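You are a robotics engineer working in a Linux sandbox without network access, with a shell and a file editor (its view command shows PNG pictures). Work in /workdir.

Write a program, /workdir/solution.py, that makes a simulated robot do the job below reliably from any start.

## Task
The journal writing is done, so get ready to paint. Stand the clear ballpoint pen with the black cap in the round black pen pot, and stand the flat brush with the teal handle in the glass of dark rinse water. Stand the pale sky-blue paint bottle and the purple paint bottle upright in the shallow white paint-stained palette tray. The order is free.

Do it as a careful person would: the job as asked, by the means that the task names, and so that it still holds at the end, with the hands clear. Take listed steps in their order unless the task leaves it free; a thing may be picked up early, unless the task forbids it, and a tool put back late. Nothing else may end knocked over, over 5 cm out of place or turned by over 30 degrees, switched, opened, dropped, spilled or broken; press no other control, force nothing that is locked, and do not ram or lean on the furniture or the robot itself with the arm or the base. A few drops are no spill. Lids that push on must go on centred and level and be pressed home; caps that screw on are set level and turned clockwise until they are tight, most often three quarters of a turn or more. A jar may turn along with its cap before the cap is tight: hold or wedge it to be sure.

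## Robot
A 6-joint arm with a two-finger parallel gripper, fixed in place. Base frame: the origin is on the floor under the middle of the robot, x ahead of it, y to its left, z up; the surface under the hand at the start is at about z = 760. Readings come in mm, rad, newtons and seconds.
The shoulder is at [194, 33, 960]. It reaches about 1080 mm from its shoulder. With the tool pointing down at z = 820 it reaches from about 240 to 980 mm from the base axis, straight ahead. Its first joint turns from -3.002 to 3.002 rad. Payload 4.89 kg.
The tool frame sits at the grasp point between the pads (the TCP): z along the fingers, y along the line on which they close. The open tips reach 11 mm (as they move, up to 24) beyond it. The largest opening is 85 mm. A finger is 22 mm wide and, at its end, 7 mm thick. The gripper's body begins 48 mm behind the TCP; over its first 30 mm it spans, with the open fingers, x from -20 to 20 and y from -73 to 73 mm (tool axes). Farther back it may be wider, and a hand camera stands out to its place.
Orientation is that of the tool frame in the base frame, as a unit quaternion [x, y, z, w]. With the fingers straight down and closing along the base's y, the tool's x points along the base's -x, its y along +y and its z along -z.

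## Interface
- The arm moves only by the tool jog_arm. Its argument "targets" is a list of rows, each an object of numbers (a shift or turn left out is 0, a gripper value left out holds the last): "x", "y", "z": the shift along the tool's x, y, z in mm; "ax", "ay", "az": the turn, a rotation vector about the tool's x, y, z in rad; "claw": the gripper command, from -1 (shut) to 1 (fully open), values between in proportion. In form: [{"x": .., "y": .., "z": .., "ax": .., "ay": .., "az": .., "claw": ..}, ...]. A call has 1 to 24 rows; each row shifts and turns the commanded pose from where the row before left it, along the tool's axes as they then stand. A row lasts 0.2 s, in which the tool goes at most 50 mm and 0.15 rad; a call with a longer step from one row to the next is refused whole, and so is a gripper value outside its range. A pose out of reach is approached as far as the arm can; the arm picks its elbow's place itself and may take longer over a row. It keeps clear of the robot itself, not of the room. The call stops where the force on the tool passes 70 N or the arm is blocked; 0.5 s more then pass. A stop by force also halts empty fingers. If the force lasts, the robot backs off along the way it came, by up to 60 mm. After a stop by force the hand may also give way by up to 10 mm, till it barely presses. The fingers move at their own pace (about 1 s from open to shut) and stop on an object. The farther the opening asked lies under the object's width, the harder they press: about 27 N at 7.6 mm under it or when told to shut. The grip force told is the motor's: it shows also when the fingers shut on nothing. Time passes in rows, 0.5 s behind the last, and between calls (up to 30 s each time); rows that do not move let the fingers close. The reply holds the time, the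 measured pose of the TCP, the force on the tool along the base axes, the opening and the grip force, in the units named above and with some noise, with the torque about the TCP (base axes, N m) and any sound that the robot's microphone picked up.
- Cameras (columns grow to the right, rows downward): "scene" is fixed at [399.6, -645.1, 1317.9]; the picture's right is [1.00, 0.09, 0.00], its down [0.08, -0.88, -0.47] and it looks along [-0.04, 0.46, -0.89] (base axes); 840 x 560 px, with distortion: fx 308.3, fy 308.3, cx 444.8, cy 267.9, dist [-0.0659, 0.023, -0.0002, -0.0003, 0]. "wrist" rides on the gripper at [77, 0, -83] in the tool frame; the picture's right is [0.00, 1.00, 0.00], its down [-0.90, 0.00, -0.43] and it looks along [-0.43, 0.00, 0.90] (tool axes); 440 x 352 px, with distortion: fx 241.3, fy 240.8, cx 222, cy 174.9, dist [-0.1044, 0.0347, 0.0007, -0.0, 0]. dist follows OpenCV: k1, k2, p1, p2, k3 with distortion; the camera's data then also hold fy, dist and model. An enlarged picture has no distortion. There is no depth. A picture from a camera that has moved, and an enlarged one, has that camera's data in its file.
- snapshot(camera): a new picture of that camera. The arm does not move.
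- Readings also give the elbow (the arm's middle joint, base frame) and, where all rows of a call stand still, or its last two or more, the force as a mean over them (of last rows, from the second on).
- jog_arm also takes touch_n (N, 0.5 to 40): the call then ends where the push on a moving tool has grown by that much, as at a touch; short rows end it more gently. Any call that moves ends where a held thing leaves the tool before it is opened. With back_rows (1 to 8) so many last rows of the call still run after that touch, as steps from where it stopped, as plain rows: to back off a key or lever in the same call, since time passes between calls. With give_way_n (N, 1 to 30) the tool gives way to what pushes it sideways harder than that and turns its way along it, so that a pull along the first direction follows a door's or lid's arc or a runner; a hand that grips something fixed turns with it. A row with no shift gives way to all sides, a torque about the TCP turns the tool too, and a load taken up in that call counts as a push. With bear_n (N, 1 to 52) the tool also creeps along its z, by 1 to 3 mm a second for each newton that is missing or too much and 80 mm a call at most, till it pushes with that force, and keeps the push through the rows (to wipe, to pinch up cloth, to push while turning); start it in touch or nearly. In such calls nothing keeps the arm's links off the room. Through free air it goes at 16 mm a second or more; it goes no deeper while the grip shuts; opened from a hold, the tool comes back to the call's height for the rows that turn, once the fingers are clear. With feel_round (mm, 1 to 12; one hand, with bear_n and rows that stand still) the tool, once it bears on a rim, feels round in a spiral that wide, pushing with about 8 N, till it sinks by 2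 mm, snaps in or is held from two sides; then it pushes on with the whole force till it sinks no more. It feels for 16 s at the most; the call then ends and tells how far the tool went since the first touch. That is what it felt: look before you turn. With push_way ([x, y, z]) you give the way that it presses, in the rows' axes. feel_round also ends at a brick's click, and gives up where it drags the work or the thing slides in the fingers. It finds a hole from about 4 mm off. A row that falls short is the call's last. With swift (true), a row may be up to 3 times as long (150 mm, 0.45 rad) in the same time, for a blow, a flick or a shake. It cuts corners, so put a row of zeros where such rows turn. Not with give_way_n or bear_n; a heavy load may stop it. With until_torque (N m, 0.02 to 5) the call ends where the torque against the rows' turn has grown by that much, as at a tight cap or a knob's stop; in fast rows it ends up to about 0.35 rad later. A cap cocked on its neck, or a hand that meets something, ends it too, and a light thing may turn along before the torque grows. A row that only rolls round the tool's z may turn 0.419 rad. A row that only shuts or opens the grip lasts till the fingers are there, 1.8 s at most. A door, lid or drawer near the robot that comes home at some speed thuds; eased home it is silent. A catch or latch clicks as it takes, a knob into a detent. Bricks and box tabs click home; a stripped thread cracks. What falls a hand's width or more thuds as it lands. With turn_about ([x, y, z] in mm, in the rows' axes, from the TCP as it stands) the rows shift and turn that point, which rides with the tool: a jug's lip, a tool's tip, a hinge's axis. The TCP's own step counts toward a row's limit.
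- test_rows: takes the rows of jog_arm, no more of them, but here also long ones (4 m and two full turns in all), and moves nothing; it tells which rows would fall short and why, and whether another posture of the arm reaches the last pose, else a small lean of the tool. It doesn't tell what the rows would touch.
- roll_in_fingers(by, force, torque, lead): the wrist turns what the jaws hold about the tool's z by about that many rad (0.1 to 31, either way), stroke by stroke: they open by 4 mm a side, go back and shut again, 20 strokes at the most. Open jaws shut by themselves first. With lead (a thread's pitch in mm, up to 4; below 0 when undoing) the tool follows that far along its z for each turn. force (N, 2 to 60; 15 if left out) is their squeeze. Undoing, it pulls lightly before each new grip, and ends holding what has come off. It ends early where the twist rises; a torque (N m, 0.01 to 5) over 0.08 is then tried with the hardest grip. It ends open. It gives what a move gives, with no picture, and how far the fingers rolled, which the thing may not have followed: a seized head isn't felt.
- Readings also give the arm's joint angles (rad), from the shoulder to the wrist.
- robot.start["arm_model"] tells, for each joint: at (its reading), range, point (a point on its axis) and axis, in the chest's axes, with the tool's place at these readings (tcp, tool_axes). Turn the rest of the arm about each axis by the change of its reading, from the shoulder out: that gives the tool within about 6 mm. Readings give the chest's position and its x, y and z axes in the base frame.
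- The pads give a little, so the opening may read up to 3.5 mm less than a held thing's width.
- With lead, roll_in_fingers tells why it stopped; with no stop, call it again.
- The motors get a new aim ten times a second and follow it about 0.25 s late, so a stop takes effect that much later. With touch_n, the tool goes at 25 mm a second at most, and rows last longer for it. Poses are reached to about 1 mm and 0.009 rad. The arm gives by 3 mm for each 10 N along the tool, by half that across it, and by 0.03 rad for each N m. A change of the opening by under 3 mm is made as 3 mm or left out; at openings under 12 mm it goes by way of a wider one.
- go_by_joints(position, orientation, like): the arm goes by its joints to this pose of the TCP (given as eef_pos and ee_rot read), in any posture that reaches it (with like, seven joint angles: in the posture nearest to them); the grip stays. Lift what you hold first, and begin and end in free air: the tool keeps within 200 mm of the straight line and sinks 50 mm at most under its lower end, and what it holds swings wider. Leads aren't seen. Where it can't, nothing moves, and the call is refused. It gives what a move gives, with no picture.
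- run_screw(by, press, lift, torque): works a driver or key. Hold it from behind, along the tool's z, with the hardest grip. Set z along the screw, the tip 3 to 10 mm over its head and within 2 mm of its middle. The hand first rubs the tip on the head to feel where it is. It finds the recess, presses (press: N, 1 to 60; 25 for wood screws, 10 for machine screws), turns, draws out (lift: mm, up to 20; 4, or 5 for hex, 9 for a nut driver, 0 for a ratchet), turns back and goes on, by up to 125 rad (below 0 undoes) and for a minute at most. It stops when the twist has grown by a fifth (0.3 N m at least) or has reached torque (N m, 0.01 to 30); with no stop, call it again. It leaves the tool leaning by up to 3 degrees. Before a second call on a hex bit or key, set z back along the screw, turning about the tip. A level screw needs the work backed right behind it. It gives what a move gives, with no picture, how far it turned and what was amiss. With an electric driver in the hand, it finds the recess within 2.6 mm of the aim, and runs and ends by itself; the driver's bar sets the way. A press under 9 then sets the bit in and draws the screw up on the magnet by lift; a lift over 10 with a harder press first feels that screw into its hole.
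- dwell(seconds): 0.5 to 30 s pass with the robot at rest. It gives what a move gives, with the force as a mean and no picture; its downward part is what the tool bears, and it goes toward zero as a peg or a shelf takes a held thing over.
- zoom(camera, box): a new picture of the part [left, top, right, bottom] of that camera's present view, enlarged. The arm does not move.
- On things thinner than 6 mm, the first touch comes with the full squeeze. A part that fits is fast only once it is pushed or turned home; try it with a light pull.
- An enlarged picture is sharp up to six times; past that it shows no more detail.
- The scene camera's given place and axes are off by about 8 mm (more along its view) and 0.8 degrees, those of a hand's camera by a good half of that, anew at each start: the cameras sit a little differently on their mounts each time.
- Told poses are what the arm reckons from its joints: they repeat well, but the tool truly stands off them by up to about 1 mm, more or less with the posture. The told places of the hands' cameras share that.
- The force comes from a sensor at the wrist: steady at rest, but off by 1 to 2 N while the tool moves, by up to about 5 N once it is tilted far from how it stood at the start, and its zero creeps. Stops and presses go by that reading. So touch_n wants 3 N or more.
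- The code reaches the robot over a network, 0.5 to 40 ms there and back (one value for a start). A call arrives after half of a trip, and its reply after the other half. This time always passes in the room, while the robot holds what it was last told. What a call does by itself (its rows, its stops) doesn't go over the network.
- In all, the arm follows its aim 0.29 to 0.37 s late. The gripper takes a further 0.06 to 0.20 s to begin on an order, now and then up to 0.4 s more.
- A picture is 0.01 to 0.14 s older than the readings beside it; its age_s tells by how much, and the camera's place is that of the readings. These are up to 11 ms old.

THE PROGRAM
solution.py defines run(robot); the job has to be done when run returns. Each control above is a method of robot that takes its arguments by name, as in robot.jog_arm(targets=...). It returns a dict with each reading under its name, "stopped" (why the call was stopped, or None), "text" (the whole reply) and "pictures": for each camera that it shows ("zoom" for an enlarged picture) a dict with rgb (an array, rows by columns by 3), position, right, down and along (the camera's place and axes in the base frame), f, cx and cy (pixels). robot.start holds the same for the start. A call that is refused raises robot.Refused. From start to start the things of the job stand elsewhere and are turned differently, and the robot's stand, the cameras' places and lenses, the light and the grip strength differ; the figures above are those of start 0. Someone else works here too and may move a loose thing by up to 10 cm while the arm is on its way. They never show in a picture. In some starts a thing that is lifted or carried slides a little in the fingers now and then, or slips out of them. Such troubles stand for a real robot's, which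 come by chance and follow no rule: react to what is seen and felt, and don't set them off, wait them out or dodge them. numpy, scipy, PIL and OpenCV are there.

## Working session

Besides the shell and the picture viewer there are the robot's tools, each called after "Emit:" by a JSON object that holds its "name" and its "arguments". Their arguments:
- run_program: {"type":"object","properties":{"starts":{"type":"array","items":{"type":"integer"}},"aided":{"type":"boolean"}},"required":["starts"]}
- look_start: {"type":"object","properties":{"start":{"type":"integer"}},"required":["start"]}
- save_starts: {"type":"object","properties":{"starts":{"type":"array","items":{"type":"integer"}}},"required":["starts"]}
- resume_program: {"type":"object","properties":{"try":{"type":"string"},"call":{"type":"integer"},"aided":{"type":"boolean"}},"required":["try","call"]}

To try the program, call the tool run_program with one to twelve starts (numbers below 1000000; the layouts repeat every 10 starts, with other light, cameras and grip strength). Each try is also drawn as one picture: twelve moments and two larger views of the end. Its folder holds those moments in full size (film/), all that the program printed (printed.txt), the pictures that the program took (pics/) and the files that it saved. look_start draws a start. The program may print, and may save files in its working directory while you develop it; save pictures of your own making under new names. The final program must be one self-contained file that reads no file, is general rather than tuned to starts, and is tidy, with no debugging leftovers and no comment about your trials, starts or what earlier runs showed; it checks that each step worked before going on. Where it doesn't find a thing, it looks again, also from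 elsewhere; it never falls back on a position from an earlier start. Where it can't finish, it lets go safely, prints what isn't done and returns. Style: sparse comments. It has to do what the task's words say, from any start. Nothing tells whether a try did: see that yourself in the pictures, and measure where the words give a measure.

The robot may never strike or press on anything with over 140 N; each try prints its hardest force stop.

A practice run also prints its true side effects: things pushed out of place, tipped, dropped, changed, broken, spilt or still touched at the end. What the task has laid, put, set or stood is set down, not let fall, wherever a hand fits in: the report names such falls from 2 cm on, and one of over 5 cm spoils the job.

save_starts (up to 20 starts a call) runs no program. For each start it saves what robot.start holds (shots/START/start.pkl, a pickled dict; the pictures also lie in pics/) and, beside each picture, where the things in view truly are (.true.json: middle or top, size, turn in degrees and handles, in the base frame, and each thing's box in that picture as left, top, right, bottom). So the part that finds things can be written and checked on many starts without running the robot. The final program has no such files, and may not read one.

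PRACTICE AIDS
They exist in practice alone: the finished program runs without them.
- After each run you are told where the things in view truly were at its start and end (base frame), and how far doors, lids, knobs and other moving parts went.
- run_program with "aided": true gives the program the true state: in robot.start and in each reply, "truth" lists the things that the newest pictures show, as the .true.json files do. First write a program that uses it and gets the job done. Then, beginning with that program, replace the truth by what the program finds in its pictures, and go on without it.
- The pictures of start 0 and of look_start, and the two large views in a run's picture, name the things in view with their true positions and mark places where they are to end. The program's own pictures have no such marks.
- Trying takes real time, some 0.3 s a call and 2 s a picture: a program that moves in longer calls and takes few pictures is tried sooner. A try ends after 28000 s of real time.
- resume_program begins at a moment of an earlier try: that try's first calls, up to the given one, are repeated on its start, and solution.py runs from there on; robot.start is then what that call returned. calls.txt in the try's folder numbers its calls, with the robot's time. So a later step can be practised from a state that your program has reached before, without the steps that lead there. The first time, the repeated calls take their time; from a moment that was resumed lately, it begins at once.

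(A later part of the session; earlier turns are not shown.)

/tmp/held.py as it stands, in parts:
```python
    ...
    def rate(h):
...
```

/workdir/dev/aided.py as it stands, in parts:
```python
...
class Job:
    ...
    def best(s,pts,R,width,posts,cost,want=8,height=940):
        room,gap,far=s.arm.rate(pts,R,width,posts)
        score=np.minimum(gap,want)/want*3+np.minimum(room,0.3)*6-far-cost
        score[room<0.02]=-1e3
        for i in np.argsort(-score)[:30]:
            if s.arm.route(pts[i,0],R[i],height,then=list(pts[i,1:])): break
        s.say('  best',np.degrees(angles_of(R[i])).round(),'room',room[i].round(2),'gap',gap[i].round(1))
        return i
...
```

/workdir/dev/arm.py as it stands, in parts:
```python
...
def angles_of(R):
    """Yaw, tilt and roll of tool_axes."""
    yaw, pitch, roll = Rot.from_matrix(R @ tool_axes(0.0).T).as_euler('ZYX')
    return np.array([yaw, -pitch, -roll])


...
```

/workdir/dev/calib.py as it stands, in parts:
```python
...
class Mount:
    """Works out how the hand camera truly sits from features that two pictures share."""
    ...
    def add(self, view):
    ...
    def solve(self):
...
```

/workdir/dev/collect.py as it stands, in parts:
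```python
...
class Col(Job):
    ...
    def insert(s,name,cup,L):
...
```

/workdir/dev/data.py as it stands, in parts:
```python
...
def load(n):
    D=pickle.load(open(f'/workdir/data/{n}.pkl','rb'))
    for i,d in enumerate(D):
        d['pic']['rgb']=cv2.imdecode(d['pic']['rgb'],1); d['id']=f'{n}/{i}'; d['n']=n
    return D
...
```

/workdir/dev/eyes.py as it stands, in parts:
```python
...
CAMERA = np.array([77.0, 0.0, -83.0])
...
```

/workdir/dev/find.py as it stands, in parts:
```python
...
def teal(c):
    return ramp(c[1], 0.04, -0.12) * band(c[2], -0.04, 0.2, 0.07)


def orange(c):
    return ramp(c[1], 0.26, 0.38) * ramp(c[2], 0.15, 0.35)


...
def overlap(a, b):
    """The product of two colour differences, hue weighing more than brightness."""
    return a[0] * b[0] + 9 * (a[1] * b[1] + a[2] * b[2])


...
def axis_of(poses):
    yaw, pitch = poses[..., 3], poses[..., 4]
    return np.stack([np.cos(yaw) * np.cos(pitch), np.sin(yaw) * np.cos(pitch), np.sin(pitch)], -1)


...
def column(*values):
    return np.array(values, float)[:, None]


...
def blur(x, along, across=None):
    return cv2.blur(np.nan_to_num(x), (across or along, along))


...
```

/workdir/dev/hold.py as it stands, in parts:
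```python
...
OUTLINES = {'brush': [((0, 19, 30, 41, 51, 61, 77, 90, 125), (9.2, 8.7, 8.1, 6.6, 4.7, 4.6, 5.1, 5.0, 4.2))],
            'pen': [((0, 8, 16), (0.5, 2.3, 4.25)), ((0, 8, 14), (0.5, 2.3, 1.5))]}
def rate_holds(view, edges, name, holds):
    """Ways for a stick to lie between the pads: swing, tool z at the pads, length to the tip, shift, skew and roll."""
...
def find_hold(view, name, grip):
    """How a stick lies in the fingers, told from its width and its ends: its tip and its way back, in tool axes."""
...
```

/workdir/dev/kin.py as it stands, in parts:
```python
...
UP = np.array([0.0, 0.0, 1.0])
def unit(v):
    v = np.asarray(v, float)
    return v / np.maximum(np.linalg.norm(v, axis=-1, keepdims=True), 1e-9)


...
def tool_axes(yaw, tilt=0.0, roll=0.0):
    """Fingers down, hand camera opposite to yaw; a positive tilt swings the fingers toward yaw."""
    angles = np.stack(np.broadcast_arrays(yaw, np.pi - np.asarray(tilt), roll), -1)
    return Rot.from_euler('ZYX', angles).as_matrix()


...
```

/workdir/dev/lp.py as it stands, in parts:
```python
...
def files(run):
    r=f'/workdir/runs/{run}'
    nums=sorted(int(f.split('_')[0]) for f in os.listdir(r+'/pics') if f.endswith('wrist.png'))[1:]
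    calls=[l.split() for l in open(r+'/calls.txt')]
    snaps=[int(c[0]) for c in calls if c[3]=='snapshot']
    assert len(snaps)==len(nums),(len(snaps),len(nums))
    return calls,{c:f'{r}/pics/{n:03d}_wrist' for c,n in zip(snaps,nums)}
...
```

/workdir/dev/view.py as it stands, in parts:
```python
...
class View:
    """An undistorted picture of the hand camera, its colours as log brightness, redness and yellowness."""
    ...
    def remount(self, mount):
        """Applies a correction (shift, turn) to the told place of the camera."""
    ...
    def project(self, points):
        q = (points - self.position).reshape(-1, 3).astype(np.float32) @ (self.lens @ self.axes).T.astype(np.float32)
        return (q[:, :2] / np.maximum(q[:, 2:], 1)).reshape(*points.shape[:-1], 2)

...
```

View /tmp/m.png

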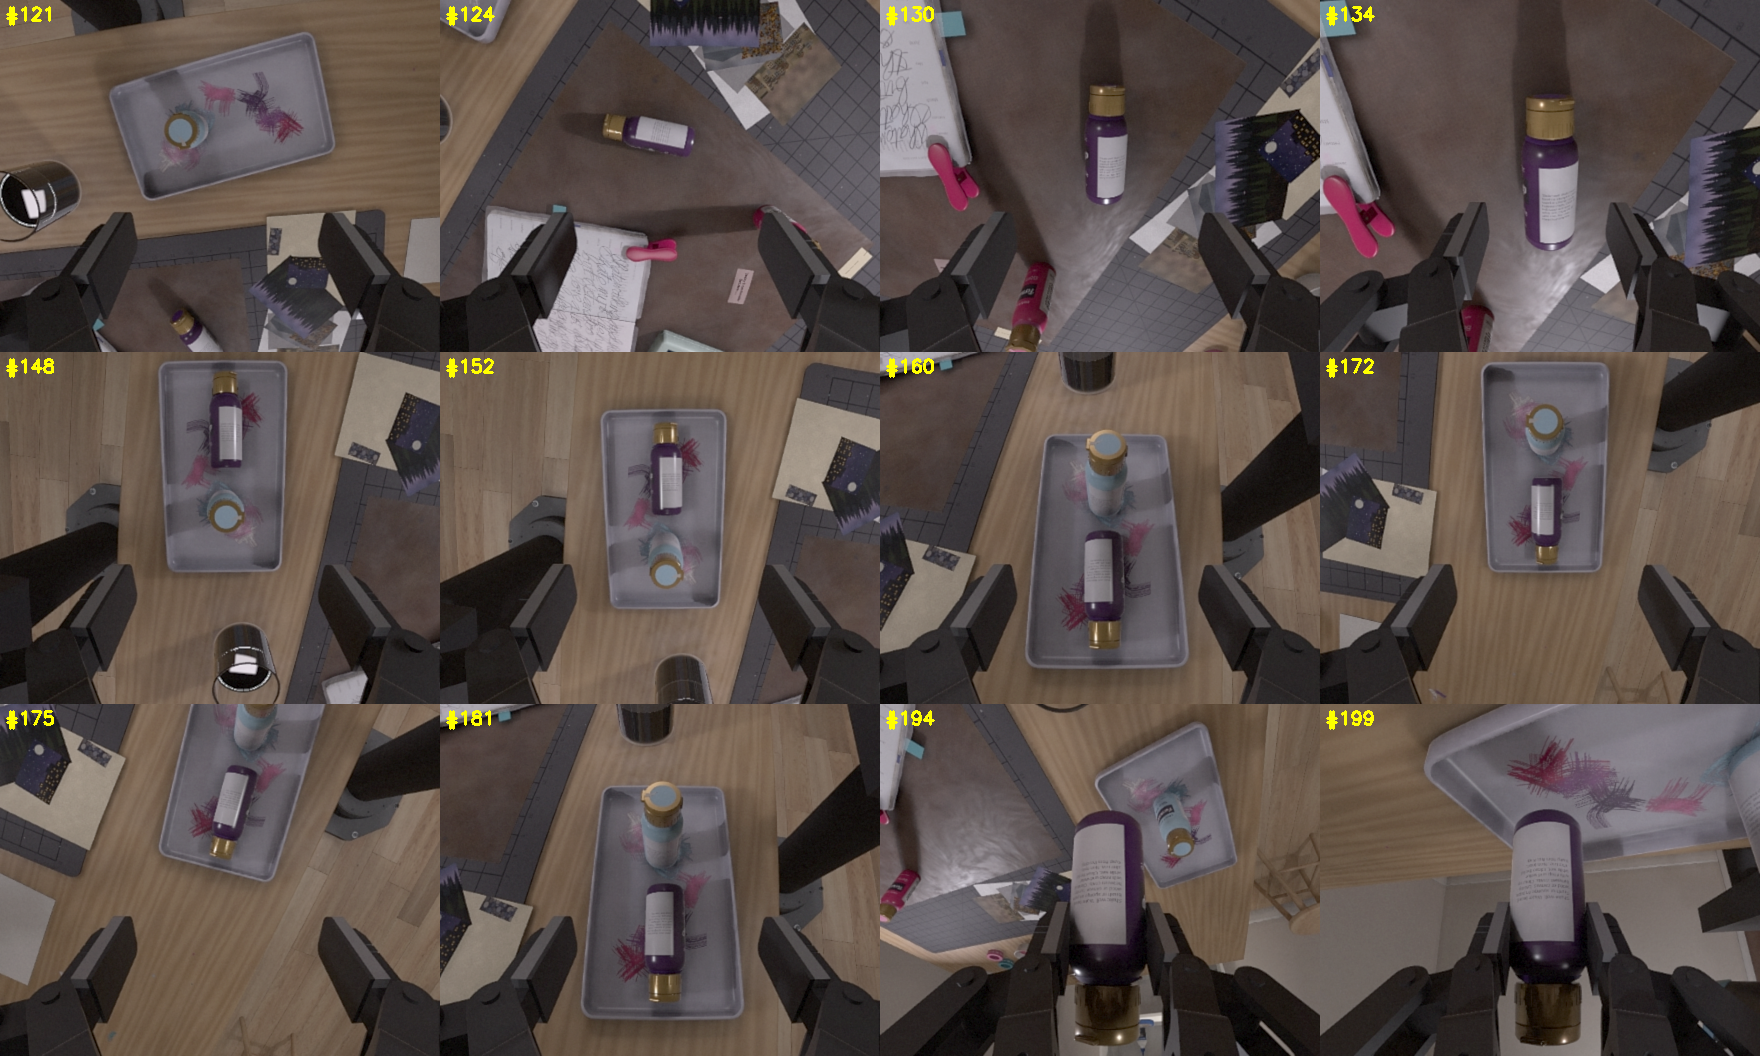

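```bash
cd /workdir/dev; python lp.py 033_start315 -m 226 235 239 243 247 255 260 264
```

```text
(no output)
```

View /tmp/m.png

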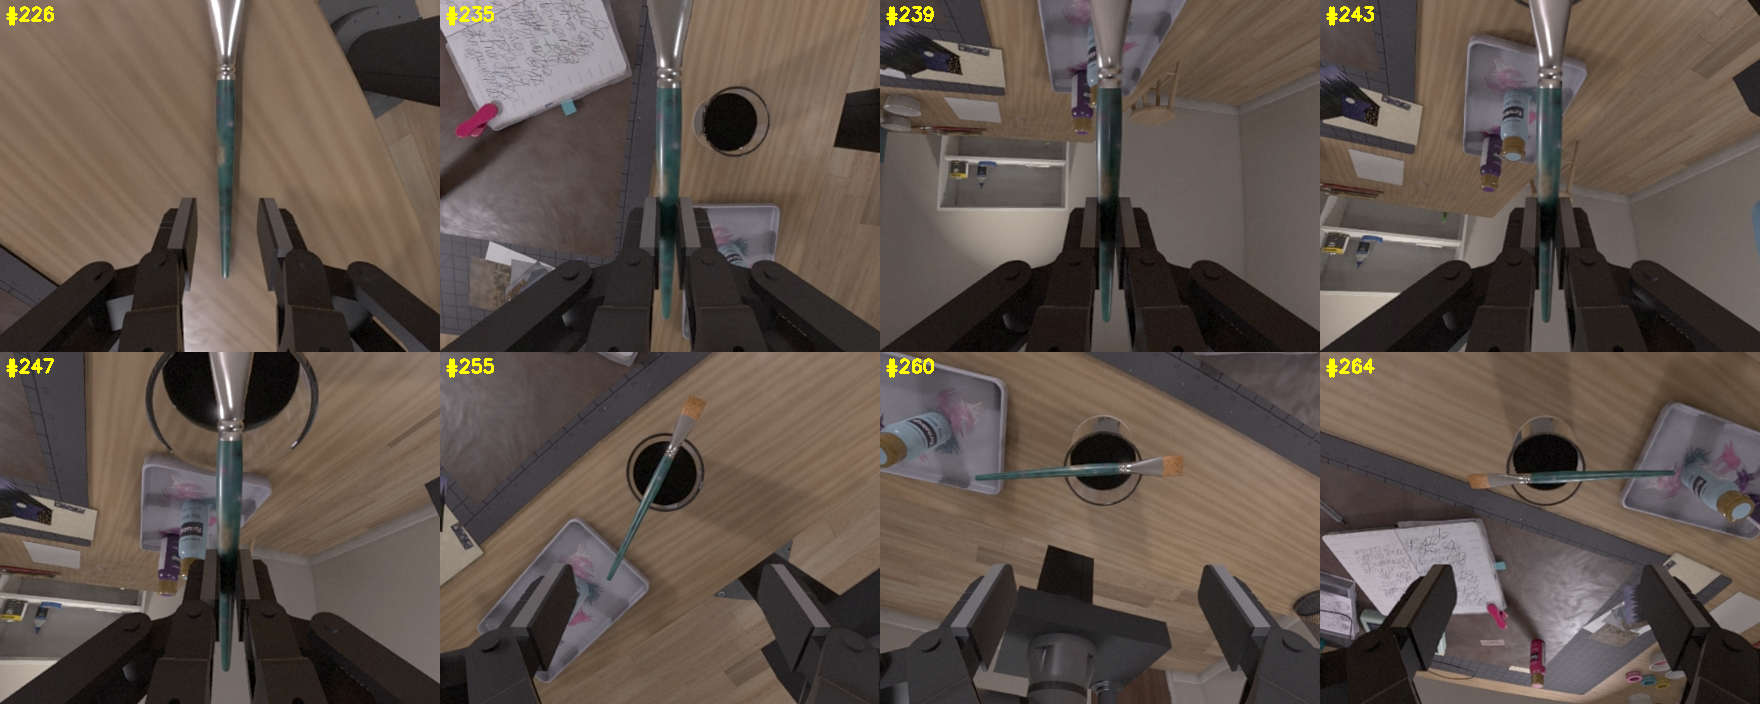

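```bash
cd /workdir/dev; cat p_held.py; ls -d ../runs/*/views.pkl | wc -l; du -sh ../runs; df -h /workdir | tail -1; cat > cv.py <<'E'
"""Rebuild Views from a clean run's pictures."""
import sys; sys.path.insert(0,'/workdir/dev')
from job import *
import json,lp,functools
def pic(f):
    d=json.load(open(f+'.json')); d['rgb']=cv2.imread(f+'.png')[...,::-1].copy(); return d
@functools.lru_cache(8)
def setup(run):
    calls,F=lp.files(run); d0=json.load(open(f'/workdir/runs/{run}/pics/000_wrist.json'))
    A0=np.array([d0[k] for k in ('right','down','along')]); R0=tool_axes(0.0)
    def pose(d):
        A=np.array([d[k] for k in ('right','down','along')]); R=Rot.from_matrix(A.T@A0@R0).as_matrix()
        return np.array(d['position'])-R@CAMERA,R
    m=Mount()
    for c in list(F)[:21]:
        d=pic(F[c]); m.add(View(d,pose(d),85))
    m.solve(); return F,pose,m.correction
def cview(run,c,width=85):
    F,pose,corr=setup(run); d=pic(F[c]); v=View(d,pose(d),width); v.remount(corr); return v
if __name__=='__main__':
    for c in (235,239,243,247):
        v=cview('033_start315',c,9.6); e,a=find_hold(v,'brush',120); print(c,e.round(),np.degrees(np.arctan2(-a[2],-a[0])).round(),np.degrees(angles_of(v.pose[1])).round())
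E
python cv.py
```

```text
"""Collects pictures of sticks held at known angles."""
import numpy as np, cv2, pickle
def patch(ns,S,robot):
    J=ns['Job']; g=ns['grid']; rng=np.random.default_rng(int(abs(robot.start['pictures']['wrist']['f'])*1000))
    zooms=[]
    def work(self):
        eyes,arm=self.eyes,self.arm
        eyes.begin()
        for n in ('pot','glass'): eyes.locate(n)
        for name in ('brush','pen'):
            for th in (0,10,20,30,42):
                def grid(*a):
                    if len(a)==3 and a[0] is ns['STICKS'][name].grips: a=(a[0],a[1],np.radians([-th]))
                    return g(*a)
                ns['grid']=grid
                try:
                    self.pick(name)
                    S['note']=(name,th,'look')
                    cup,_=eyes.locate(ns['HOMES'][name]); load=arm.load
                    for k in range(2):
                        yaw=ns['circle'](36); R=ns['tool_axes'](yaw,load.tilt); over=cup[:3]-R@load.end
                        arm.go_best((over+25*ns['UP'])[:,None],R,rng.random(36)*2,eyes.posts(),30)
                        S['note']=(name,th,'over'); eyes.shoot()
                        z=robot.zoom(camera='wrist',box=[110,0,330,176])['pictures']['zoom']
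                        S['data'][-1]['zoom']={k:(cv2.imencode('.png',v)[1] if k=='rgb' else v) for k,v in z.items()}
                    S['note']=None
                    self.put_back()
                except ns['Trouble'] as e:
                    print(name,th,e); S['note']=None
                    if arm.load: self.put_back()
    J.work=work
60
3.2G	../runs
/dev/vda        252G  5.0G   77G   7% /
235 [121.   0.  22.] 1.0 [ 98. -14.  -0.]
239 [114.   0.  63.] 19.0 [105.  59.   0.]
243 [114.   0.  77.] 25.0 [115.  38.  -0.]
247 [120.   0.  26.] 2.0 [115.  38.   0.]
```

```bash
cd /workdir/dev; cat > hd.py <<'E'
"""Collects all pictures with a stick in the hand."""
import sys; sys.path.insert(0,'/workdir/dev')
import pickle,glob,numpy as np
out=[]
for f in sorted(glob.glob('/workdir/runs/*/views.pkl')):
    try: D=pickle.load(open(f,'rb'))
    except Exception as e: continue
    n=0
    for i,d in enumerate(D):
        l=d.get('load')
        if l and l[0] in ('brush','pen') and 'pose' in d:
            d=dict(d); d.pop('zoom',None); d['id']=(f.split('/')[-2],i); out.append(d); n+=1
    print(f.split('/')[-2],n,end='; ')
pickle.dump(out,open('held.pkl','wb')); print(len(out))
import collections
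print(collections.Counter((d['load'][0],str(d.get('note'))) for d in out))
print(out[-1]['load'][:2],out[-1]['truth'] and [t for t in out[-1]['truth'] if 'pen' in t['name'] or 'brush' in t['name']])
E
python hd.py
```

```text
014_start200 0; 016_start202 0; 016_start203 0; 016_start204 0; 016_start205 0; 016_start206 0; 016_start207 0; 016_start208 0; 016_start209 0; 017_start200 6; 017_start202 30; 017_start205 30; 017_start207 30; 020_start203 6; 020_start210 6; 020_start211 6; 020_start214 6; 021_start220 7; 021_start221 7; 021_start222 6; 021_start223 6; 021_start225 6; 021_start226 6; 022_start230 4; 022_start233 4; 022_start236 4; 022_start239 5; 025_start241 6; 025_start242 11; 025_start245 6; 025_start246 5; 025_start247 6; 025_start248 6; 026_start246 0; 026_start251 0; 029_start253 0; 029_start254 0; 029_start258 0; 029_start277 0; 029_start279 0; 029_start282 0; 029_start283 0; 029_start299 0; 030_start233 2; 030_start239 2; 030_start300 2; 030_start301 2; 031_start233 5; 031_start302 4; 031_start304 4; 032_start246 10; 032_start305 6; 032_start306 6; 032_start307 6; 032_start308 7; 032_start309 7; 034_start310 8; 034_start314 6; 034_start315 8; 034_start319 6; 306
Counter({('brush', 'None'): 106, ('pen', 'None'): 104, ('brush', "('brush', 0, 'over')"): 8, ('brush', "('brush', 10, 'over')"): 8, ('brush', "('brush', 20, 'over')"): 6, ('brush', "('brush', 30, 'over')"): 6, ('brush', "('brush', 42, 'over')"): 6, ('pen', "('pen', 0, 'over')"): 6, ('pen', "('pen', 10, 'over')"): 6, ('pen', "('pen', 20, 'over')"): 6, ('pen', "('pen', 30, 'over')"): 6, ('pen', "('pen', 42, 'over')"): 6, ('brush', "('brush', 0, 'look')"): 4, ('brush', "('brush', 10, 'look')"): 4, ('brush', "('brush', 20, 'look')"): 3, ('brush', "('brush', 30, 'look')"): 3, ('brush', "('brush', 42, 'look')"):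 3, ('pen', "('pen', 0, 'look')"): 3, ('pen', "('pen', 10, 'look')"): 3, ('pen', "('pen', 20, 'look')"): 3, ('pen', "('pen', 30, 'look')"): 3, ('pen', "('pen', 42, 'look')"): 3})
('pen', array([130.71887396,   0.        ,  18.96199051])) [{'name': 'ballpoint pen', 'centre': [407.0, -596.0, 850.0], 'size': [7.0, 8.0, 144.0], 'yaw': -176.0, 'tilt': 30, 'foot_top_z': [785.0, 914.0]}, {'name': 'pen pot', 'centre': [418.0, -598.0, 809.0], 'size': [80.0, 80.0, 98.0], 'yaw': -79.0, 'tilt': 0, 'foot_top_z': [760.0, 858.0]}, {'name': 'flat brush', 'centre': [471.0, 1.0, 844.0], 'size': [200.0, 19.0, 11.0], 'yaw': -117.0, 'tilt': 51, 'foot_top_z': [763.0, 925.0]}, {'name': 'pen cap', 'centre': [373.0, -600.0, 909.0], 'size': [11.0, 13.0, 49.0], 'yaw': -176.0, 'tilt': 30, 'foot_top_z': [885.0, 933.0]}]
```

```bash
cd /workdir/dev; cat > /tmp/t.py <<'E'
import sys; sys.path.insert(0,'/workdir/dev')
from cv import *
ims=[]
for c in (235,239,243,247):
    v=cview('033_start315',c,9.6); im=v.rgb[:,190:310,::-1]; im=(255*(im/255.)**0.6).astype(np.uint8)
    ims.append(cv2.resize(im,None,fx=3,fy=3,interpolation=cv2.INTER_CUBIC))
cv2.imwrite('/tmp/m.png',np.hstack(ims))
E
python /tmp/t.py
```

```text
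(no output)
```

View /tmp/m.png

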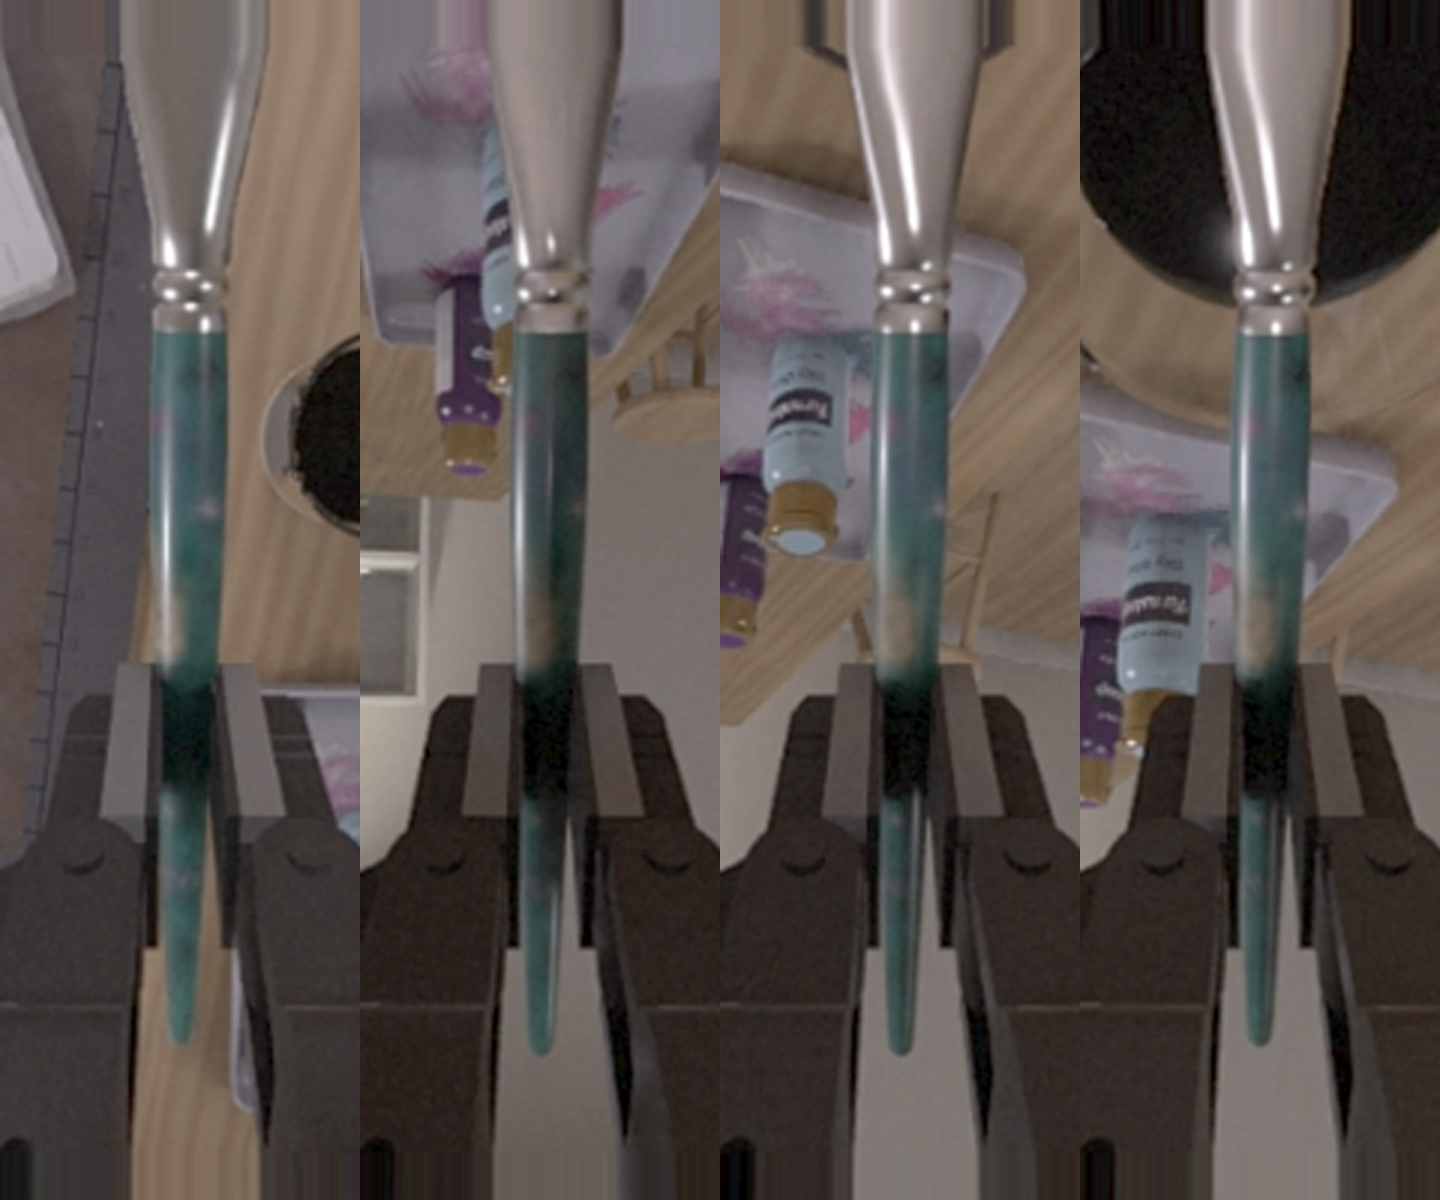

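```bash
cd /workdir/dev; cat > he.py <<'E'
import sys; sys.path.insert(0,'/workdir/dev')
from job import *
import pickle
def view_of(d):
    v=View.__new__(View); v.rgb=rgb=cv2.imdecode(d['rgb'],1)
    r_, g, b = np.log(cv2.GaussianBlur(rgb.astype(np.float32), (0, 0), 0.7) + 8).transpose(2, 0, 1)
    v.whole = np.dstack([(r_ + g + b) / 3, r_ - g, g - b]); v.lens,v.axes,v.position,v.pose=d['lens'],d['axes'],d['position'],d['pose']
    v.colours=v.whole; return v
def true_hold(d):
    """tip and swing in tool axes"""
    name=d['load'][0]; p,R=d['pose']; T=d.get('truth')
    if d.get('note') and len(d['note'])==3: return None
    if not isinstance(T,list): return None
    g=lambda n:[t for t in T if t['name']==n]
    t=g('flat brush' if name=='brush' else 'ballpoint pen')
    if not t: return None
    t=t[0]; c=(np.array(t['centre'])-p)@R
    if name=='pen':
        if not g('pen cap'): return None
        u=unit(c-(np.array(g('pen cap')[0]['centre'])-p)@R); tip=c+72*u
    else:
        pitch=np.radians(t.get('tilt',0)); best=None
        for s in (1,-1):
            u=axis_of(np.array([0,0,0,np.radians(t['yaw']),s*pitch]))@R
            cost=abs(u[1])+np.linalg.norm(np.cross(u,c-20*UP))/20
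            if best is None or cost<best[0]: best=(cost,u)
        u=best[1]*np.sign(best[1][0]+best[1][2]); tip=c+100*u
    return tip,np.degrees(np.arctan2(u[2],u[0])),c
if __name__=='__main__':
    D=pickle.load(open('held.pkl','rb')); E={'brush':[],'pen':[]}
    for d in D:
        name=d['load'][0]; end=d['load'][1]; t=true_hold(d)
        e,a=find_hold(view_of(d),name,np.linalg.norm(end-20*UP)); sw=np.degrees(np.arctan2(-a[2],-a[0]))
        err=np.linalg.norm(e-end); E[name].append(err)
        if err>11 or t and np.linalg.norm(t[0]-end)>12: print(d['id'],name,d.get('note'),'load',end.round(),'est',e.round(),round(sw),'true',t and (t[0].round(),round(t[1])))
    for n in E: print(n,len(E[n]),np.percentile(E[n],[50,75,90,95,99]).round(1))
E
export OMP_NUM_THREADS=1 OPENBLAS_NUM_THREADS=1; time python he.py
```

```text
('017_start202', 48) brush ('brush', 42, 'look') load [ 85.   0. 104.] est [ 84.   0. 115.] 47 true None
('017_start202', 66) pen ('pen', 20, 'look') load [123.  -0.  67.] est [104.   0. 102.] 38 true None
('017_start202', 67) pen ('pen', 20, 'over') load [123.  -0.  67.] est [104.   0. 104.] 39 true None
('017_start202', 68) pen ('pen', 20, 'over') load [123.  -0.  67.] est [104.   0. 100.] 38 true None
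('021_start220', 48) brush None load [129.  -0.  19.] est [128.   0.  32.] 4 true (array([126.,   0.,  -0.]), -12)
('021_start220', 49) brush None load [129.  -0.  19.] est [126.   0.  32.] 4 true (array([128.,  -0.,  23.]), 2)
('021_start221', 44) brush None load [120.   0.  20.] est [126.   0.  37.] 7 true (array([124.,   1.,   1.]), -11)
('021_start221', 45) brush None load [120.   0.  20.] est [128.   0.  27.] 4 true (array([128.,  -0.,  27.]), 5)
('021_start221', 46) brush None load [120.   0.  20.] est [127.   0.  29.] 4 true (array([128.,   1.,  28.]), 5)
('021_start221', 53) pen None load [131.   0.  19.] est [129.   0.  46.] 11 true (array([129.,  -1.,  50.]), 13)
('021_start221', 54) pen None load [131.   0.  19.] est [128.   0.  48.] 12 true (array([130.,  -2.,  49.]), 13)
('021_start223', 55) pen None load [130.  -0.  19.] est [130.   0.   8.] -5 true (array([130.,  -3.,  20.]), 1)
('022_start236', 53) brush None load [120.  -0.  19.] est [119.   0.  24.] 1 true (array([117.,  -1.,   6.]), -9)
('022_start239', 75) pen None load [132.   0.  19.] est [130.   0.  43.] 10 true (array([130.,  -1.,  44.]), 10)
('022_start239', 76) pen None load [132.   0.  19.] est [130.   0.  44.] 11 true (array([130.,  -3.,  46.]), 11)
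('025_start241', 51) brush None load [120.   0.  20.] est [120.   0.  29.] 3 true (array([117.,   0.,  -4.]), -13)
('025_start242', 65) pen None load [131.   0.  19.] est [131.   0.  34.] 6 true (array([130.,  -2.,  20.]), 0)
('025_start242', 66) pen None load [131.   0.  34.] est [132.   0.  16.] -1 true (array([130.,  -1.,  20.]), 0)
('025_start242', 67) pen None load [132.   0.  16.] est [132.   0.  35.] 6 true (array([130.,  -1.,  21.]), 1)
('025_start242', 68) pen None load [132.   0.  35.] est [133.   0.  16.] -2 true (array([130.,  -1.,  21.]), 1)
('025_start247', 65) brush None load [117.  -0.  19.] est [121.   0.  29.] 3 true (array([120.,  -0.,  -2.]), -12)
('025_start247', 66) brush None load [117.  -0.  19.] est [121.   0.  30.] 4 true (array([122.,   0.,  22.]), 2)
('025_start248', 67) brush None load [120.  -0.  19.] est [118.   0.  29.] 3 true (array([116.,  -1.,  -1.]), -12)
('030_start239', 55) brush None load [120.  -0.  19.] est [-33.   0. 133.] 106 true (array([-34.,   1., 196.]), 99)
('030_start239', 56) brush None load [120.  -0.  19.] est [ -2.   0. 151.] 91 true (array([-14.,  -1., 198.]), 89)
('030_start301', 59) brush None load [121.   0.  19.] est [121.   0.  30.] 4 true (array([120.,   1.,  -0.]), -11)
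('031_start233', 51) brush None load [120.   0.  20.] est [ 51.   0. 150.] 68 true (array([ 45.,  -1., 147.]), 69)
('031_start233', 52) brush None load [120.   0.  20.] est [ 50.   0. 148.] 68 true (array([ 55.,  -1., 142.]), 62)
('031_start304', 56) brush None load [121.  -0.  19.] est [118.   0.  27.] 2 true (array([116.,  -0.,  -2.]), -12)
('032_start307', 56) brush None load [117.  -0.  19.] est [120.   0.  24.] 1 true (array([117.,   1.,  -4.]), -14)
('032_start308', 55) brush None load [121.   0.  19.] est [119.   0.  26.] 1 true (array([ 98.,   0., -43.]), -38)
('032_start308', 56) brush None load [121.   0.  19.] est [119.   0.  26.] 2 true (array([117.,  -0.,  38.]), 11)
('032_start308', 57) brush None load [121.   0.  19.] est [119.   0.  26.] 1 true (array([116.,  -0.,  39.]), 11)
('032_start309', 49) brush None load [120.   0.  19.] est [119.   0.  29.] 3 true (array([117.,   1.,  -3.]), -13)
('032_start309', 63) pen None load [130.   0.  19.] est [128.   0.  -2.] -9 true (array([127.,  -1.,   0.]), -7)
('032_start309', 64) pen None load [130.   0.  19.] est [128.   0.  -4.] -10 true (array([127.,  -2.,  -2.]), -8)
('034_start310', 48) brush None load [142.   0.  19.] est [129.   0. 117.] 36 true (array([136.,   1.,  -2.]), -12)
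('034_start310', 51) brush None load [142.   0.  19.] est [139.   0.  32.] 4 true (array([137.,  -0.,  -1.]), -12)
('034_start314', 43) brush None load [120.  -0.  19.] est [120.   0.  26.] 2 true (array([118.,  -0.,  -2.]), -13)
('034_start315', 50) brush None load [120.  -0.  19.] est [118.   0.  31.] 3 true (array([119.,  -0.,  18.]), -1)
brush 157 [  3.8   6.8  10.6  13.  161.7]
pen 149 [ 1.8  4.1  8.2 23.2 38. ]
real	1m36.931s
user	1m35.813s
sys	0m1.076s
```

```bash
cd /workdir/dev; cat > hd2.py <<'E'
"""Adds the held views of the clean runs, and labels all of them."""
from he import *
import cv,glob,lp,os
D=pickle.load(open('held.pkl','rb')); out=[]
real={('017_start202',66):(104,102),('017_start202',67):(104,103),('017_start202',68):(104,102),('021_start221',53):(129,49),('021_start221',54):(130,49),
 ('022_start239',75):(130,44),('022_start239',76):(130,45),('030_start239',55):(-33,135),('030_start239',56):(-2,151),('031_start233',51):(50,148),('031_start233',52):(50,148),
 ('032_start309',63):(128,0),('032_start309',64):(128,-2),('017_start202',48):(84,110)}
for i in range(66,69): real['025_start242',i]=(130,20)
for d in D:
    end=d['load'][1]; t=real.get(d['id']); t=np.array([t[0],0,t[1]],float) if t else end+(5*UP if d['load'][0]=='brush' else 0)
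    out.append(dict(id=d['id'],name=d['load'][0],grip=np.linalg.norm(end-20*UP),tip=t,rgb=d['rgb'],lens=d['lens'],axes=d['axes'],position=d['position'],pose=d['pose']))
for c in (235,239,243,247):
    v=cv.cview('033_start315',c,9.6)
    out.append(dict(id=('033_start315',c),name='brush',grip=120,tip=np.array([120,0,25.]),rgb=cv2.imencode('.png',v.rgb)[1],lens=v.lens,axes=v.axes,position=v.position,pose=v.pose))
pickle.dump(out,open('held2.pkl','wb')); print(len(out))
ims=[]
for d in out:
    if d['id'] in [('034_start310',48),('034_start310',51),('030_start239',55),('030_start239',56),('031_start233',51),('017_start202',48),('017_start202',66),('025_start242',65),('025_start242',66),('021_start221',53)]:
        im=view_of(d).rgb[20:-20,185:305,::-1]; ims.append(cv2.resize((255*(im/255.)**0.6).astype(np.uint8),None,fx=1.6,fy=1.6,interpolation=cv2.INTER_CUBIC)); print(d['id'])
cv2.imwrite('/tmp/m.png',np.hstack(ims))
E
python hd2.py
```

```text
310
('017_start202', 48)
('017_start202', 66)
('021_start221', 53)
('025_start242', 65)
('025_start242', 66)
('030_start239', 55)
('030_start239', 56)
('031_start233', 51)
('034_start310', 48)
('034_start310', 51)
```

View /tmp/m.png

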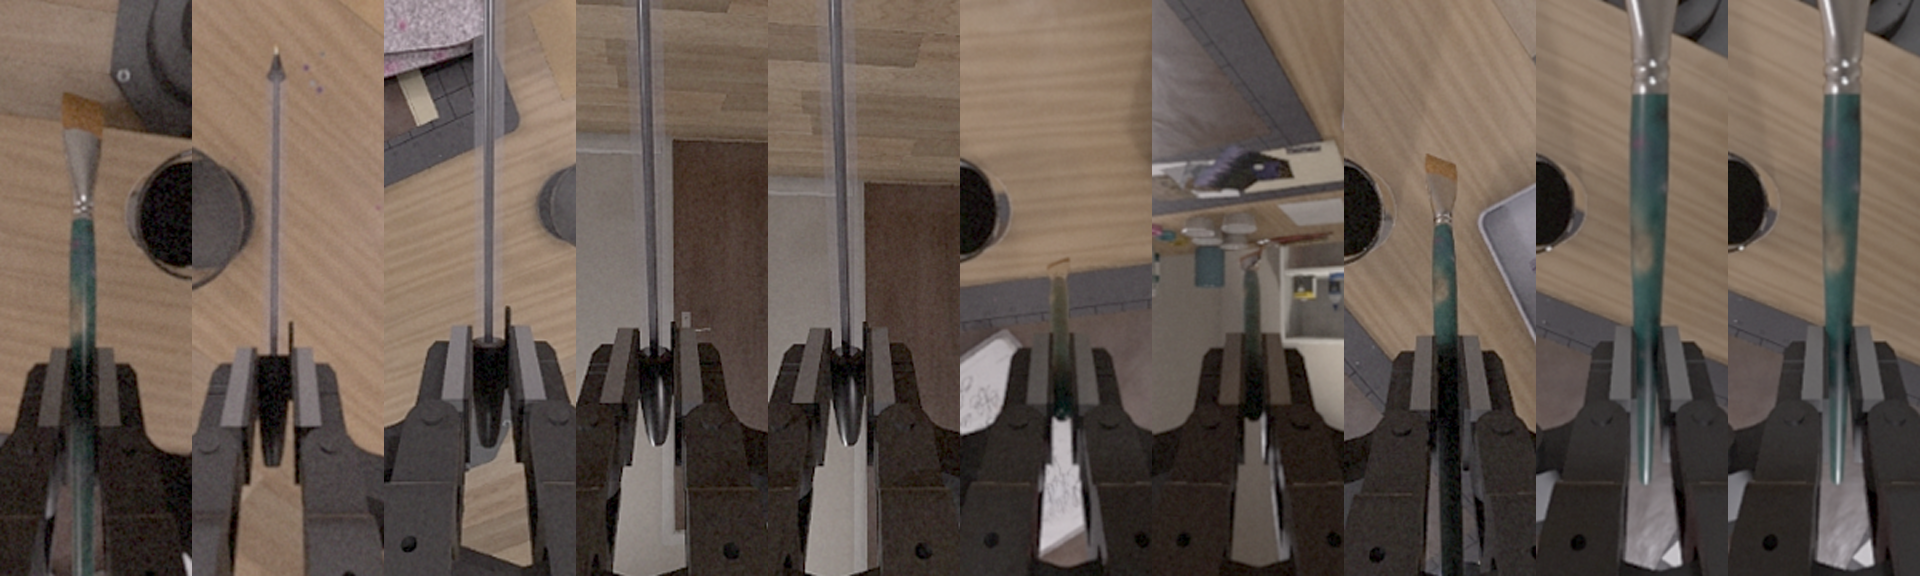

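```bash
cd /workdir/dev; cat > ht.py <<'E'
from he import *
import hold as H
from multiprocessing import Pool
D=pickle.load(open('held2.pkl','rb'))
def edges_of(view):
    slope = np.moveaxis(cv2.blur(cv2.Sobel(view.whole, -1, 1, 0, ksize=1), (1, 9)), -1, 0)
    s = np.sqrt(overlap(slope, slope)); return (s / (s + 0.08)).astype(np.float32)
def search(rate,grip,swings,n=250,it=7,seed=0):
    found=[]
    for swing in np.radians(swings):
        hold, spread = np.array([swing, 20, grip, 0, 0, 0.3]), np.array([0.07, 2, 7, 1.2, 0.012, 0.3])
        for draw in np.random.default_rng(seed).normal(size=(it, n, 6)):
            holds = hold + draw * spread
            scores = rate(holds) - np.sum(((holds[:, 1:3] - [20, grip]) / [60, 140]) ** 2, 1)
            elite = np.argsort(-scores)[:n//10]
            hold, spread = holds[elite].mean(0), 0.3 * spread + 0.8 * holds[elite].std(0)
        found.append((scores[elite].mean(), *hold))
    return np.array(found)
if __name__=='__main__':
    np.set_printoptions(suppress=True,linewidth=200)
    for d in D:
        if d['id'] in [('034_start310',48),('034_start310',51),('033_start315',239),('033_start315',243)]:
            v=view_of(d); e=edges_of(v); r=lambda h:H.rate_holds(v,e,d['name'],h)
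            for n,it in ((250,7),(1500,14)):
                f=search(r,d['grip'],range(-10,41,10),n,it); f[:,1]=np.degrees(f[:,1]); print(d['id'],n); print(f.round(3))
E
export OMP_NUM_THREADS=1 OPENBLAS_NUM_THREADS=1; python ht.py
```

```text
('034_start310', 48) 250
[[  0.564   3.686  20.529 139.843   0.196   0.011   0.454]
 [  0.567   4.182  21.01  139.514   0.212   0.011   0.403]
 [  0.567   4.203  20.987 139.572   0.209   0.011   0.494]
 [  0.564   5.892  21.45  140.581   0.268   0.012   0.226]
 [  0.579  34.008  24.1   157.431   2.791   0.029   0.537]
 [  0.593  36.193  22.904 159.898   2.728   0.03    0.603]]
('034_start310', 48) 1500
[[  0.571   4.204  20.728 139.532   0.302   0.01    0.049]
 [  0.571   4.322  20.698 139.567   0.288   0.01    0.048]
 [  0.571   4.404  20.69  139.594   0.28    0.01    0.093]
 [  0.571   4.522  20.796 139.574   0.255   0.011   0.112]
 [  0.604  35.262  25.273 157.403   2.866   0.028   0.538]
 [  0.604  36.111  23.789 158.774   2.791   0.029   0.048]]
('034_start310', 51) 250
[[  0.567   3.453  20.502 140.074   0.135   0.011   0.483]
 [  0.571   4.427  21.038 139.728   0.011   0.013   0.449]
 [  0.571   4.491  21.148 139.778   0.043   0.012   0.437]
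 [  0.567   5.608  21.557 140.639  -0.018   0.013   0.284]
 [  0.526  10.709  20.536 143.899  -0.027   0.015   0.353]
 [  0.568  36.905  22.717 160.708   2.826   0.03    0.62 ]]
('034_start310', 51) 1500
[[  0.574   4.521  20.804 139.702   0.096   0.011   0.01 ]
 [  0.574   4.545  20.771 139.747   0.081   0.011   0.061]
 [  0.574   4.619  20.735 139.736   0.072   0.012   0.315]
 [  0.574   4.612  20.903 139.744   0.05    0.012   0.074]
 [  0.58   34.962  25.575 157.211   2.955   0.028   0.01 ]
 [  0.581  36.092  24.094 158.955   2.894   0.029   0.543]]
('033_start315', 239) 250
[[  0.501   2.804  20.659 120.732   0.549  -0.004   0.28 ]
 [  0.505   2.544  20.412 120.593   0.604  -0.005   0.367]
 [  0.505   3.015  20.715 120.565   0.572  -0.005   0.375]
 [  0.521  19.398  23.22  121.229   2.927  -0.023   0.066]
 [  0.506  24.361  22.672 124.149   2.865  -0.014   0.021]
 [  0.492  28.311  20.412 126.376   2.793  -0.01    0.04 ]]
('033_start315', 239) 1500
[[  0.51    2.719  20.095 120.891   0.71   -0.008   0.017]
 [  0.51    2.684  20.142 120.933   0.705  -0.008   0.014]
 [  0.51    2.697  20.168 120.909   0.705  -0.008   0.016]
 [  0.543  17.51   25.084 119.667   3.143  -0.028   0.003]
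 [  0.538  18.913  24.232 120.911   3.091  -0.027  -0.012]
 [  0.518  22.727  25.602 123.142   2.946  -0.012   0.001]]
('033_start315', 243) 250
[[  0.446   3.688  22.438 121.182   1.171  -0.004   0.393]
 [  0.455   3.988  22.633 120.75    1.132  -0.003   0.498]
 [  0.457   4.455  23.53  120.706   1.207  -0.005   0.238]
 [  0.491  23.092  23.845 124.422   2.684  -0.004   0.365]
 [  0.495  25.197  23.073 126.007   2.585   0.      0.357]
 [  0.485  27.874  20.933 127.906   2.519   0.002   0.289]]
('033_start315', 243) 1500
[[  0.468   4.341  24.297 120.451   1.359  -0.007  -0.017]
 [  0.469   4.194  24.451 120.631   1.371  -0.007  -0.008]
 [  0.503  19.338  25.862 121.261   2.984  -0.016   0.001]
 [  0.505  22.893  25.964 123.725   2.697  -0.001   0.07 ]
 [  0.504  24.427  24.946 125.657   2.635  -0.      0.036]
 [  0.503  25.999  23.952 126.514   2.595   0.001  -0.012]]
```

```bash
cd /workdir/dev; cat > ht2.py <<'E'
from ht import *
def rate(view, edges, name, holds, P):
    p, R = view.pose
    swing, level, grip, shift, skew, roll = holds.T
    camera, slope = R.T @ (view.position - p), np.tan(np.radians(np.linspace(-30, 10.5, 56)))[:, None]
    ahead = (camera[0] - (camera[2] - level) * slope) / np.maximum(np.cos(swing) - np.sin(swing) * slope, 1e-3)
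    from_tip = grip - ahead
    def read(image, along, aside=0.0):
        points = np.stack([along * np.cos(swing), shift + skew * along + aside, level + along * np.sin(swing)], -1)
        return cv2.remap(image, view.project(p + points @ R.T), None, cv2.INTER_LINEAR)
    radii = [np.interp(from_tip, *outline) for outline in OUTLINES[name]]
    radii = [r - np.maximum(r - 5, 0) * roll ** 2 for r in radii]
    fit = np.mean([read(edges, ahead, s * r) for r in radii for s in (-1, 1)], 0) - 0.5
    if P['out']: fit -= P['out']*(np.mean([read(edges, ahead, s * (radii[0]+2)) for s in (-1, 1)], 0)-0.3)
    if name == 'brush':
        c, end = (np.moveaxis(read(view.whole, along), -1, 0) for along in (ahead, grip - column(188, 192, 196, 204, 208, 212)))
        fit += np.select([from_tip > 61, from_tip < 19], [teal(c), orange(c)], (1 - teal(c)) * (1 - orange(c)) / 2) - 0.5
        fit += P['end'] * (teal(end)[:3].sum(0) - teal(end)[3:].sum(0))
        if P['teal']: fit -= P['teal']*sum(teal(np.moveaxis(read(view.whole, ahead, s*(radii[0]+1.3)),-1,0)) for s in (-1,1))
    return np.where(from_tip > 0, fit, 0).mean(0) - (shift/P['shift'])**2
def one(a):
    i,P=a; d=D[i]; v=view_of(d); e=edges_of(v)
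    f=search(lambda h:rate(v,e,d['name'],h,P),d['grip'],range(-20,101,10))
    tip=np.c_[f[:,3]*np.cos(f[:,1]),0*f[:,0],f[:,2]+f[:,3]*np.sin(f[:,1])]; err=np.linalg.norm(tip-d['tip'],axis=1)
    good=f[err<20,0].max(initial=-1); bad=f[err>27,0].max(initial=-1); b=f[:,0].argmax()
    return good-bad,err[b],f[b,4],f[b,0]
if __name__=='__main__':
    name=sys.argv[1]; ids=[i for i,d in enumerate(D) if d['name']==name]
    with Pool(2) as pool:
        for P in eval(sys.argv[2]):
            P=dict(zip(('shift','out','teal','end'),P)); r=np.array(pool.map(one,[(i,P) for i in ids]))
            o=np.argsort(r[:,0])[:6]
            print(P,'margin',np.percentile(r[:,0],[2,5,25,50]).round(3),'err',np.percentile(r[:,1],[50,90,98]).round(1),'shift',np.percentile(r[:,2],[1,50,99]).round(1))
            print('    ',[(D[ids[k]]['id'][0][-3:],D[ids[k]]['id'][1],round(r[k,0],3),round(r[k,1])) for k in o],flush=True)
E
export OMP_NUM_THREADS=1 OPENBLAS_NUM_THREADS=1; time python ht2.py brush "[(1e3,0,0,.02),(8,0,0,.02),(8,0,.5,.02),(8,.5,0,.02),(8,0,.5,.05),(8,.5,.5,.05)]" | sed 's/np.float64//g'; python ht2.py pen "[(1e3,0,0,0),(8,0,0,0),(8,.3,0,0)]"| sed 's/np.float64//g'
```

```text
{'shift': 1000.0, 'out': 0, 'teal': 0, 'end': 0.02} margin [0.003 0.045 0.115 0.164] err [ 4.   8.3 13.4] shift [-0.7  0.3  2.6]
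     [('315', 243, (-0.038), 52), ('310', 48, (-0.025), 94), ('315', 239, (-0.016), 39), ('310', 51, (0.003), 8), ('315', 247, (0.005), 1), ('239', 55, (0.013), 2)]
{'shift': 8, 'out': 0, 'teal': 0, 'end': 0.02} margin [0.051 0.067 0.127 0.169] err [4.  7.8 9.5] shift [-0.4  0.2  1.2]
     [('239', 55, (0.015), 5), ('315', 243, (0.03), 8), ('220', 48, (0.045), 7), ('310', 49, (0.05), 6), ('310', 52, (0.052), 4), ('239', 56, (0.054), 5)]
{'shift': 8, 'out': 0, 'teal': 0.5, 'end': 0.02} margin [0.058 0.079 0.134 0.194] err [ 4.1  8.1 11.3] shift [-0.4  0.2  1.2]
     [('239', 55, (0.015), 5), ('220', 48, (0.045), 7), ('239', 56, (0.049), 5), ('207', 40, (0.056), 10), ('207', 39, (0.067), 9), ('221', 44, (0.068), 14)]
{'shift': 8, 'out': 0.5, 'teal': 0, 'end': 0.02} margin [0.075 0.092 0.171 0.239] err [ 6.2  9.4 13. ] shift [-0.4  0.2  1.2]
     [('239', 55, (0.019), 3), ('233', 52, (0.059), 1), ('207', 46, (0.066), 13), ('239', 56, (0.074), 7), ('307', 57, (0.08), 7), ('207', 38, (0.085), 9)]
{'shift': 8, 'out': 0, 'teal': 0.5, 'end': 0.05} margin [0.048 0.104 0.195 0.256] err [ 4.2  8.8 12.7] shift [-0.5  0.2  1.2]
     [('239', 55, (0.017), 1), ('207', 46, (0.025), 12), ('207', 45, (0.039), 12), ('239', 56, (0.048), 9), ('207', 39, (0.048), 14), ('202', 26, (0.059), 2)]
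{'shift': 8, 'out': 0.5, 'teal': 0.5, 'end': 0.05} margin [0.045 0.105 0.268 0.365] err [ 6.2  9.2 13.5] shift [-0.5  0.2  1.2]
     [('207', 46, (0.01), 14), ('239', 55, (0.012), 4), ('239', 56, (0.038), 9), ('207', 45, (0.044), 14), ('207', 40, (0.046), 16), ('207', 39, (0.057), 15)]
{'shift': 1000.0, 'out': 0, 'teal': 0, 'end': 0} margin [0.021 0.024 0.046 0.057] err [1.7 6.1 8.6] shift [-1.4 -0.6  1.1]
     [('302', 62, (0.011), 0), ('310', 61, (0.017), 4), ('205', 62, (0.02), 6), ('202', 62, (0.021), 2), ('242', 65, (0.023), 15), ('246', 66, (0.023), 8)]
{'shift': 8, 'out': 0, 'teal': 0, 'end': 0} margin [0.024 0.027 0.045 0.058] err [1.6 5.3 7.4] shift [-0.9 -0.4 -0. ]
     [('205', 62, (0.017), 6), ('310', 61, (0.017), 4), ('205', 58, (0.023), 4), ('246', 66, (0.024), 8), ('207', 63, (0.025), 3), ('242', 67, (0.025), 5)]
{'shift': 8, 'out': 0.3, 'teal': 0, 'end': 0} margin [0.027 0.032 0.065 0.103] err [ 2.7  8.2 10.5] shift [-1.  -0.4 -0. ]
     [('242', 67, (0.015), 16), ('242', 65, (0.017), 3), ('207', 70, (0.027), 4), ('202', 74, (0.027), 5), ('202', 68, (0.028), 8), ('239', 75, (0.028), 3)]
real	5m23.340s
user	10m9.388s
sys	0m3.600s
```

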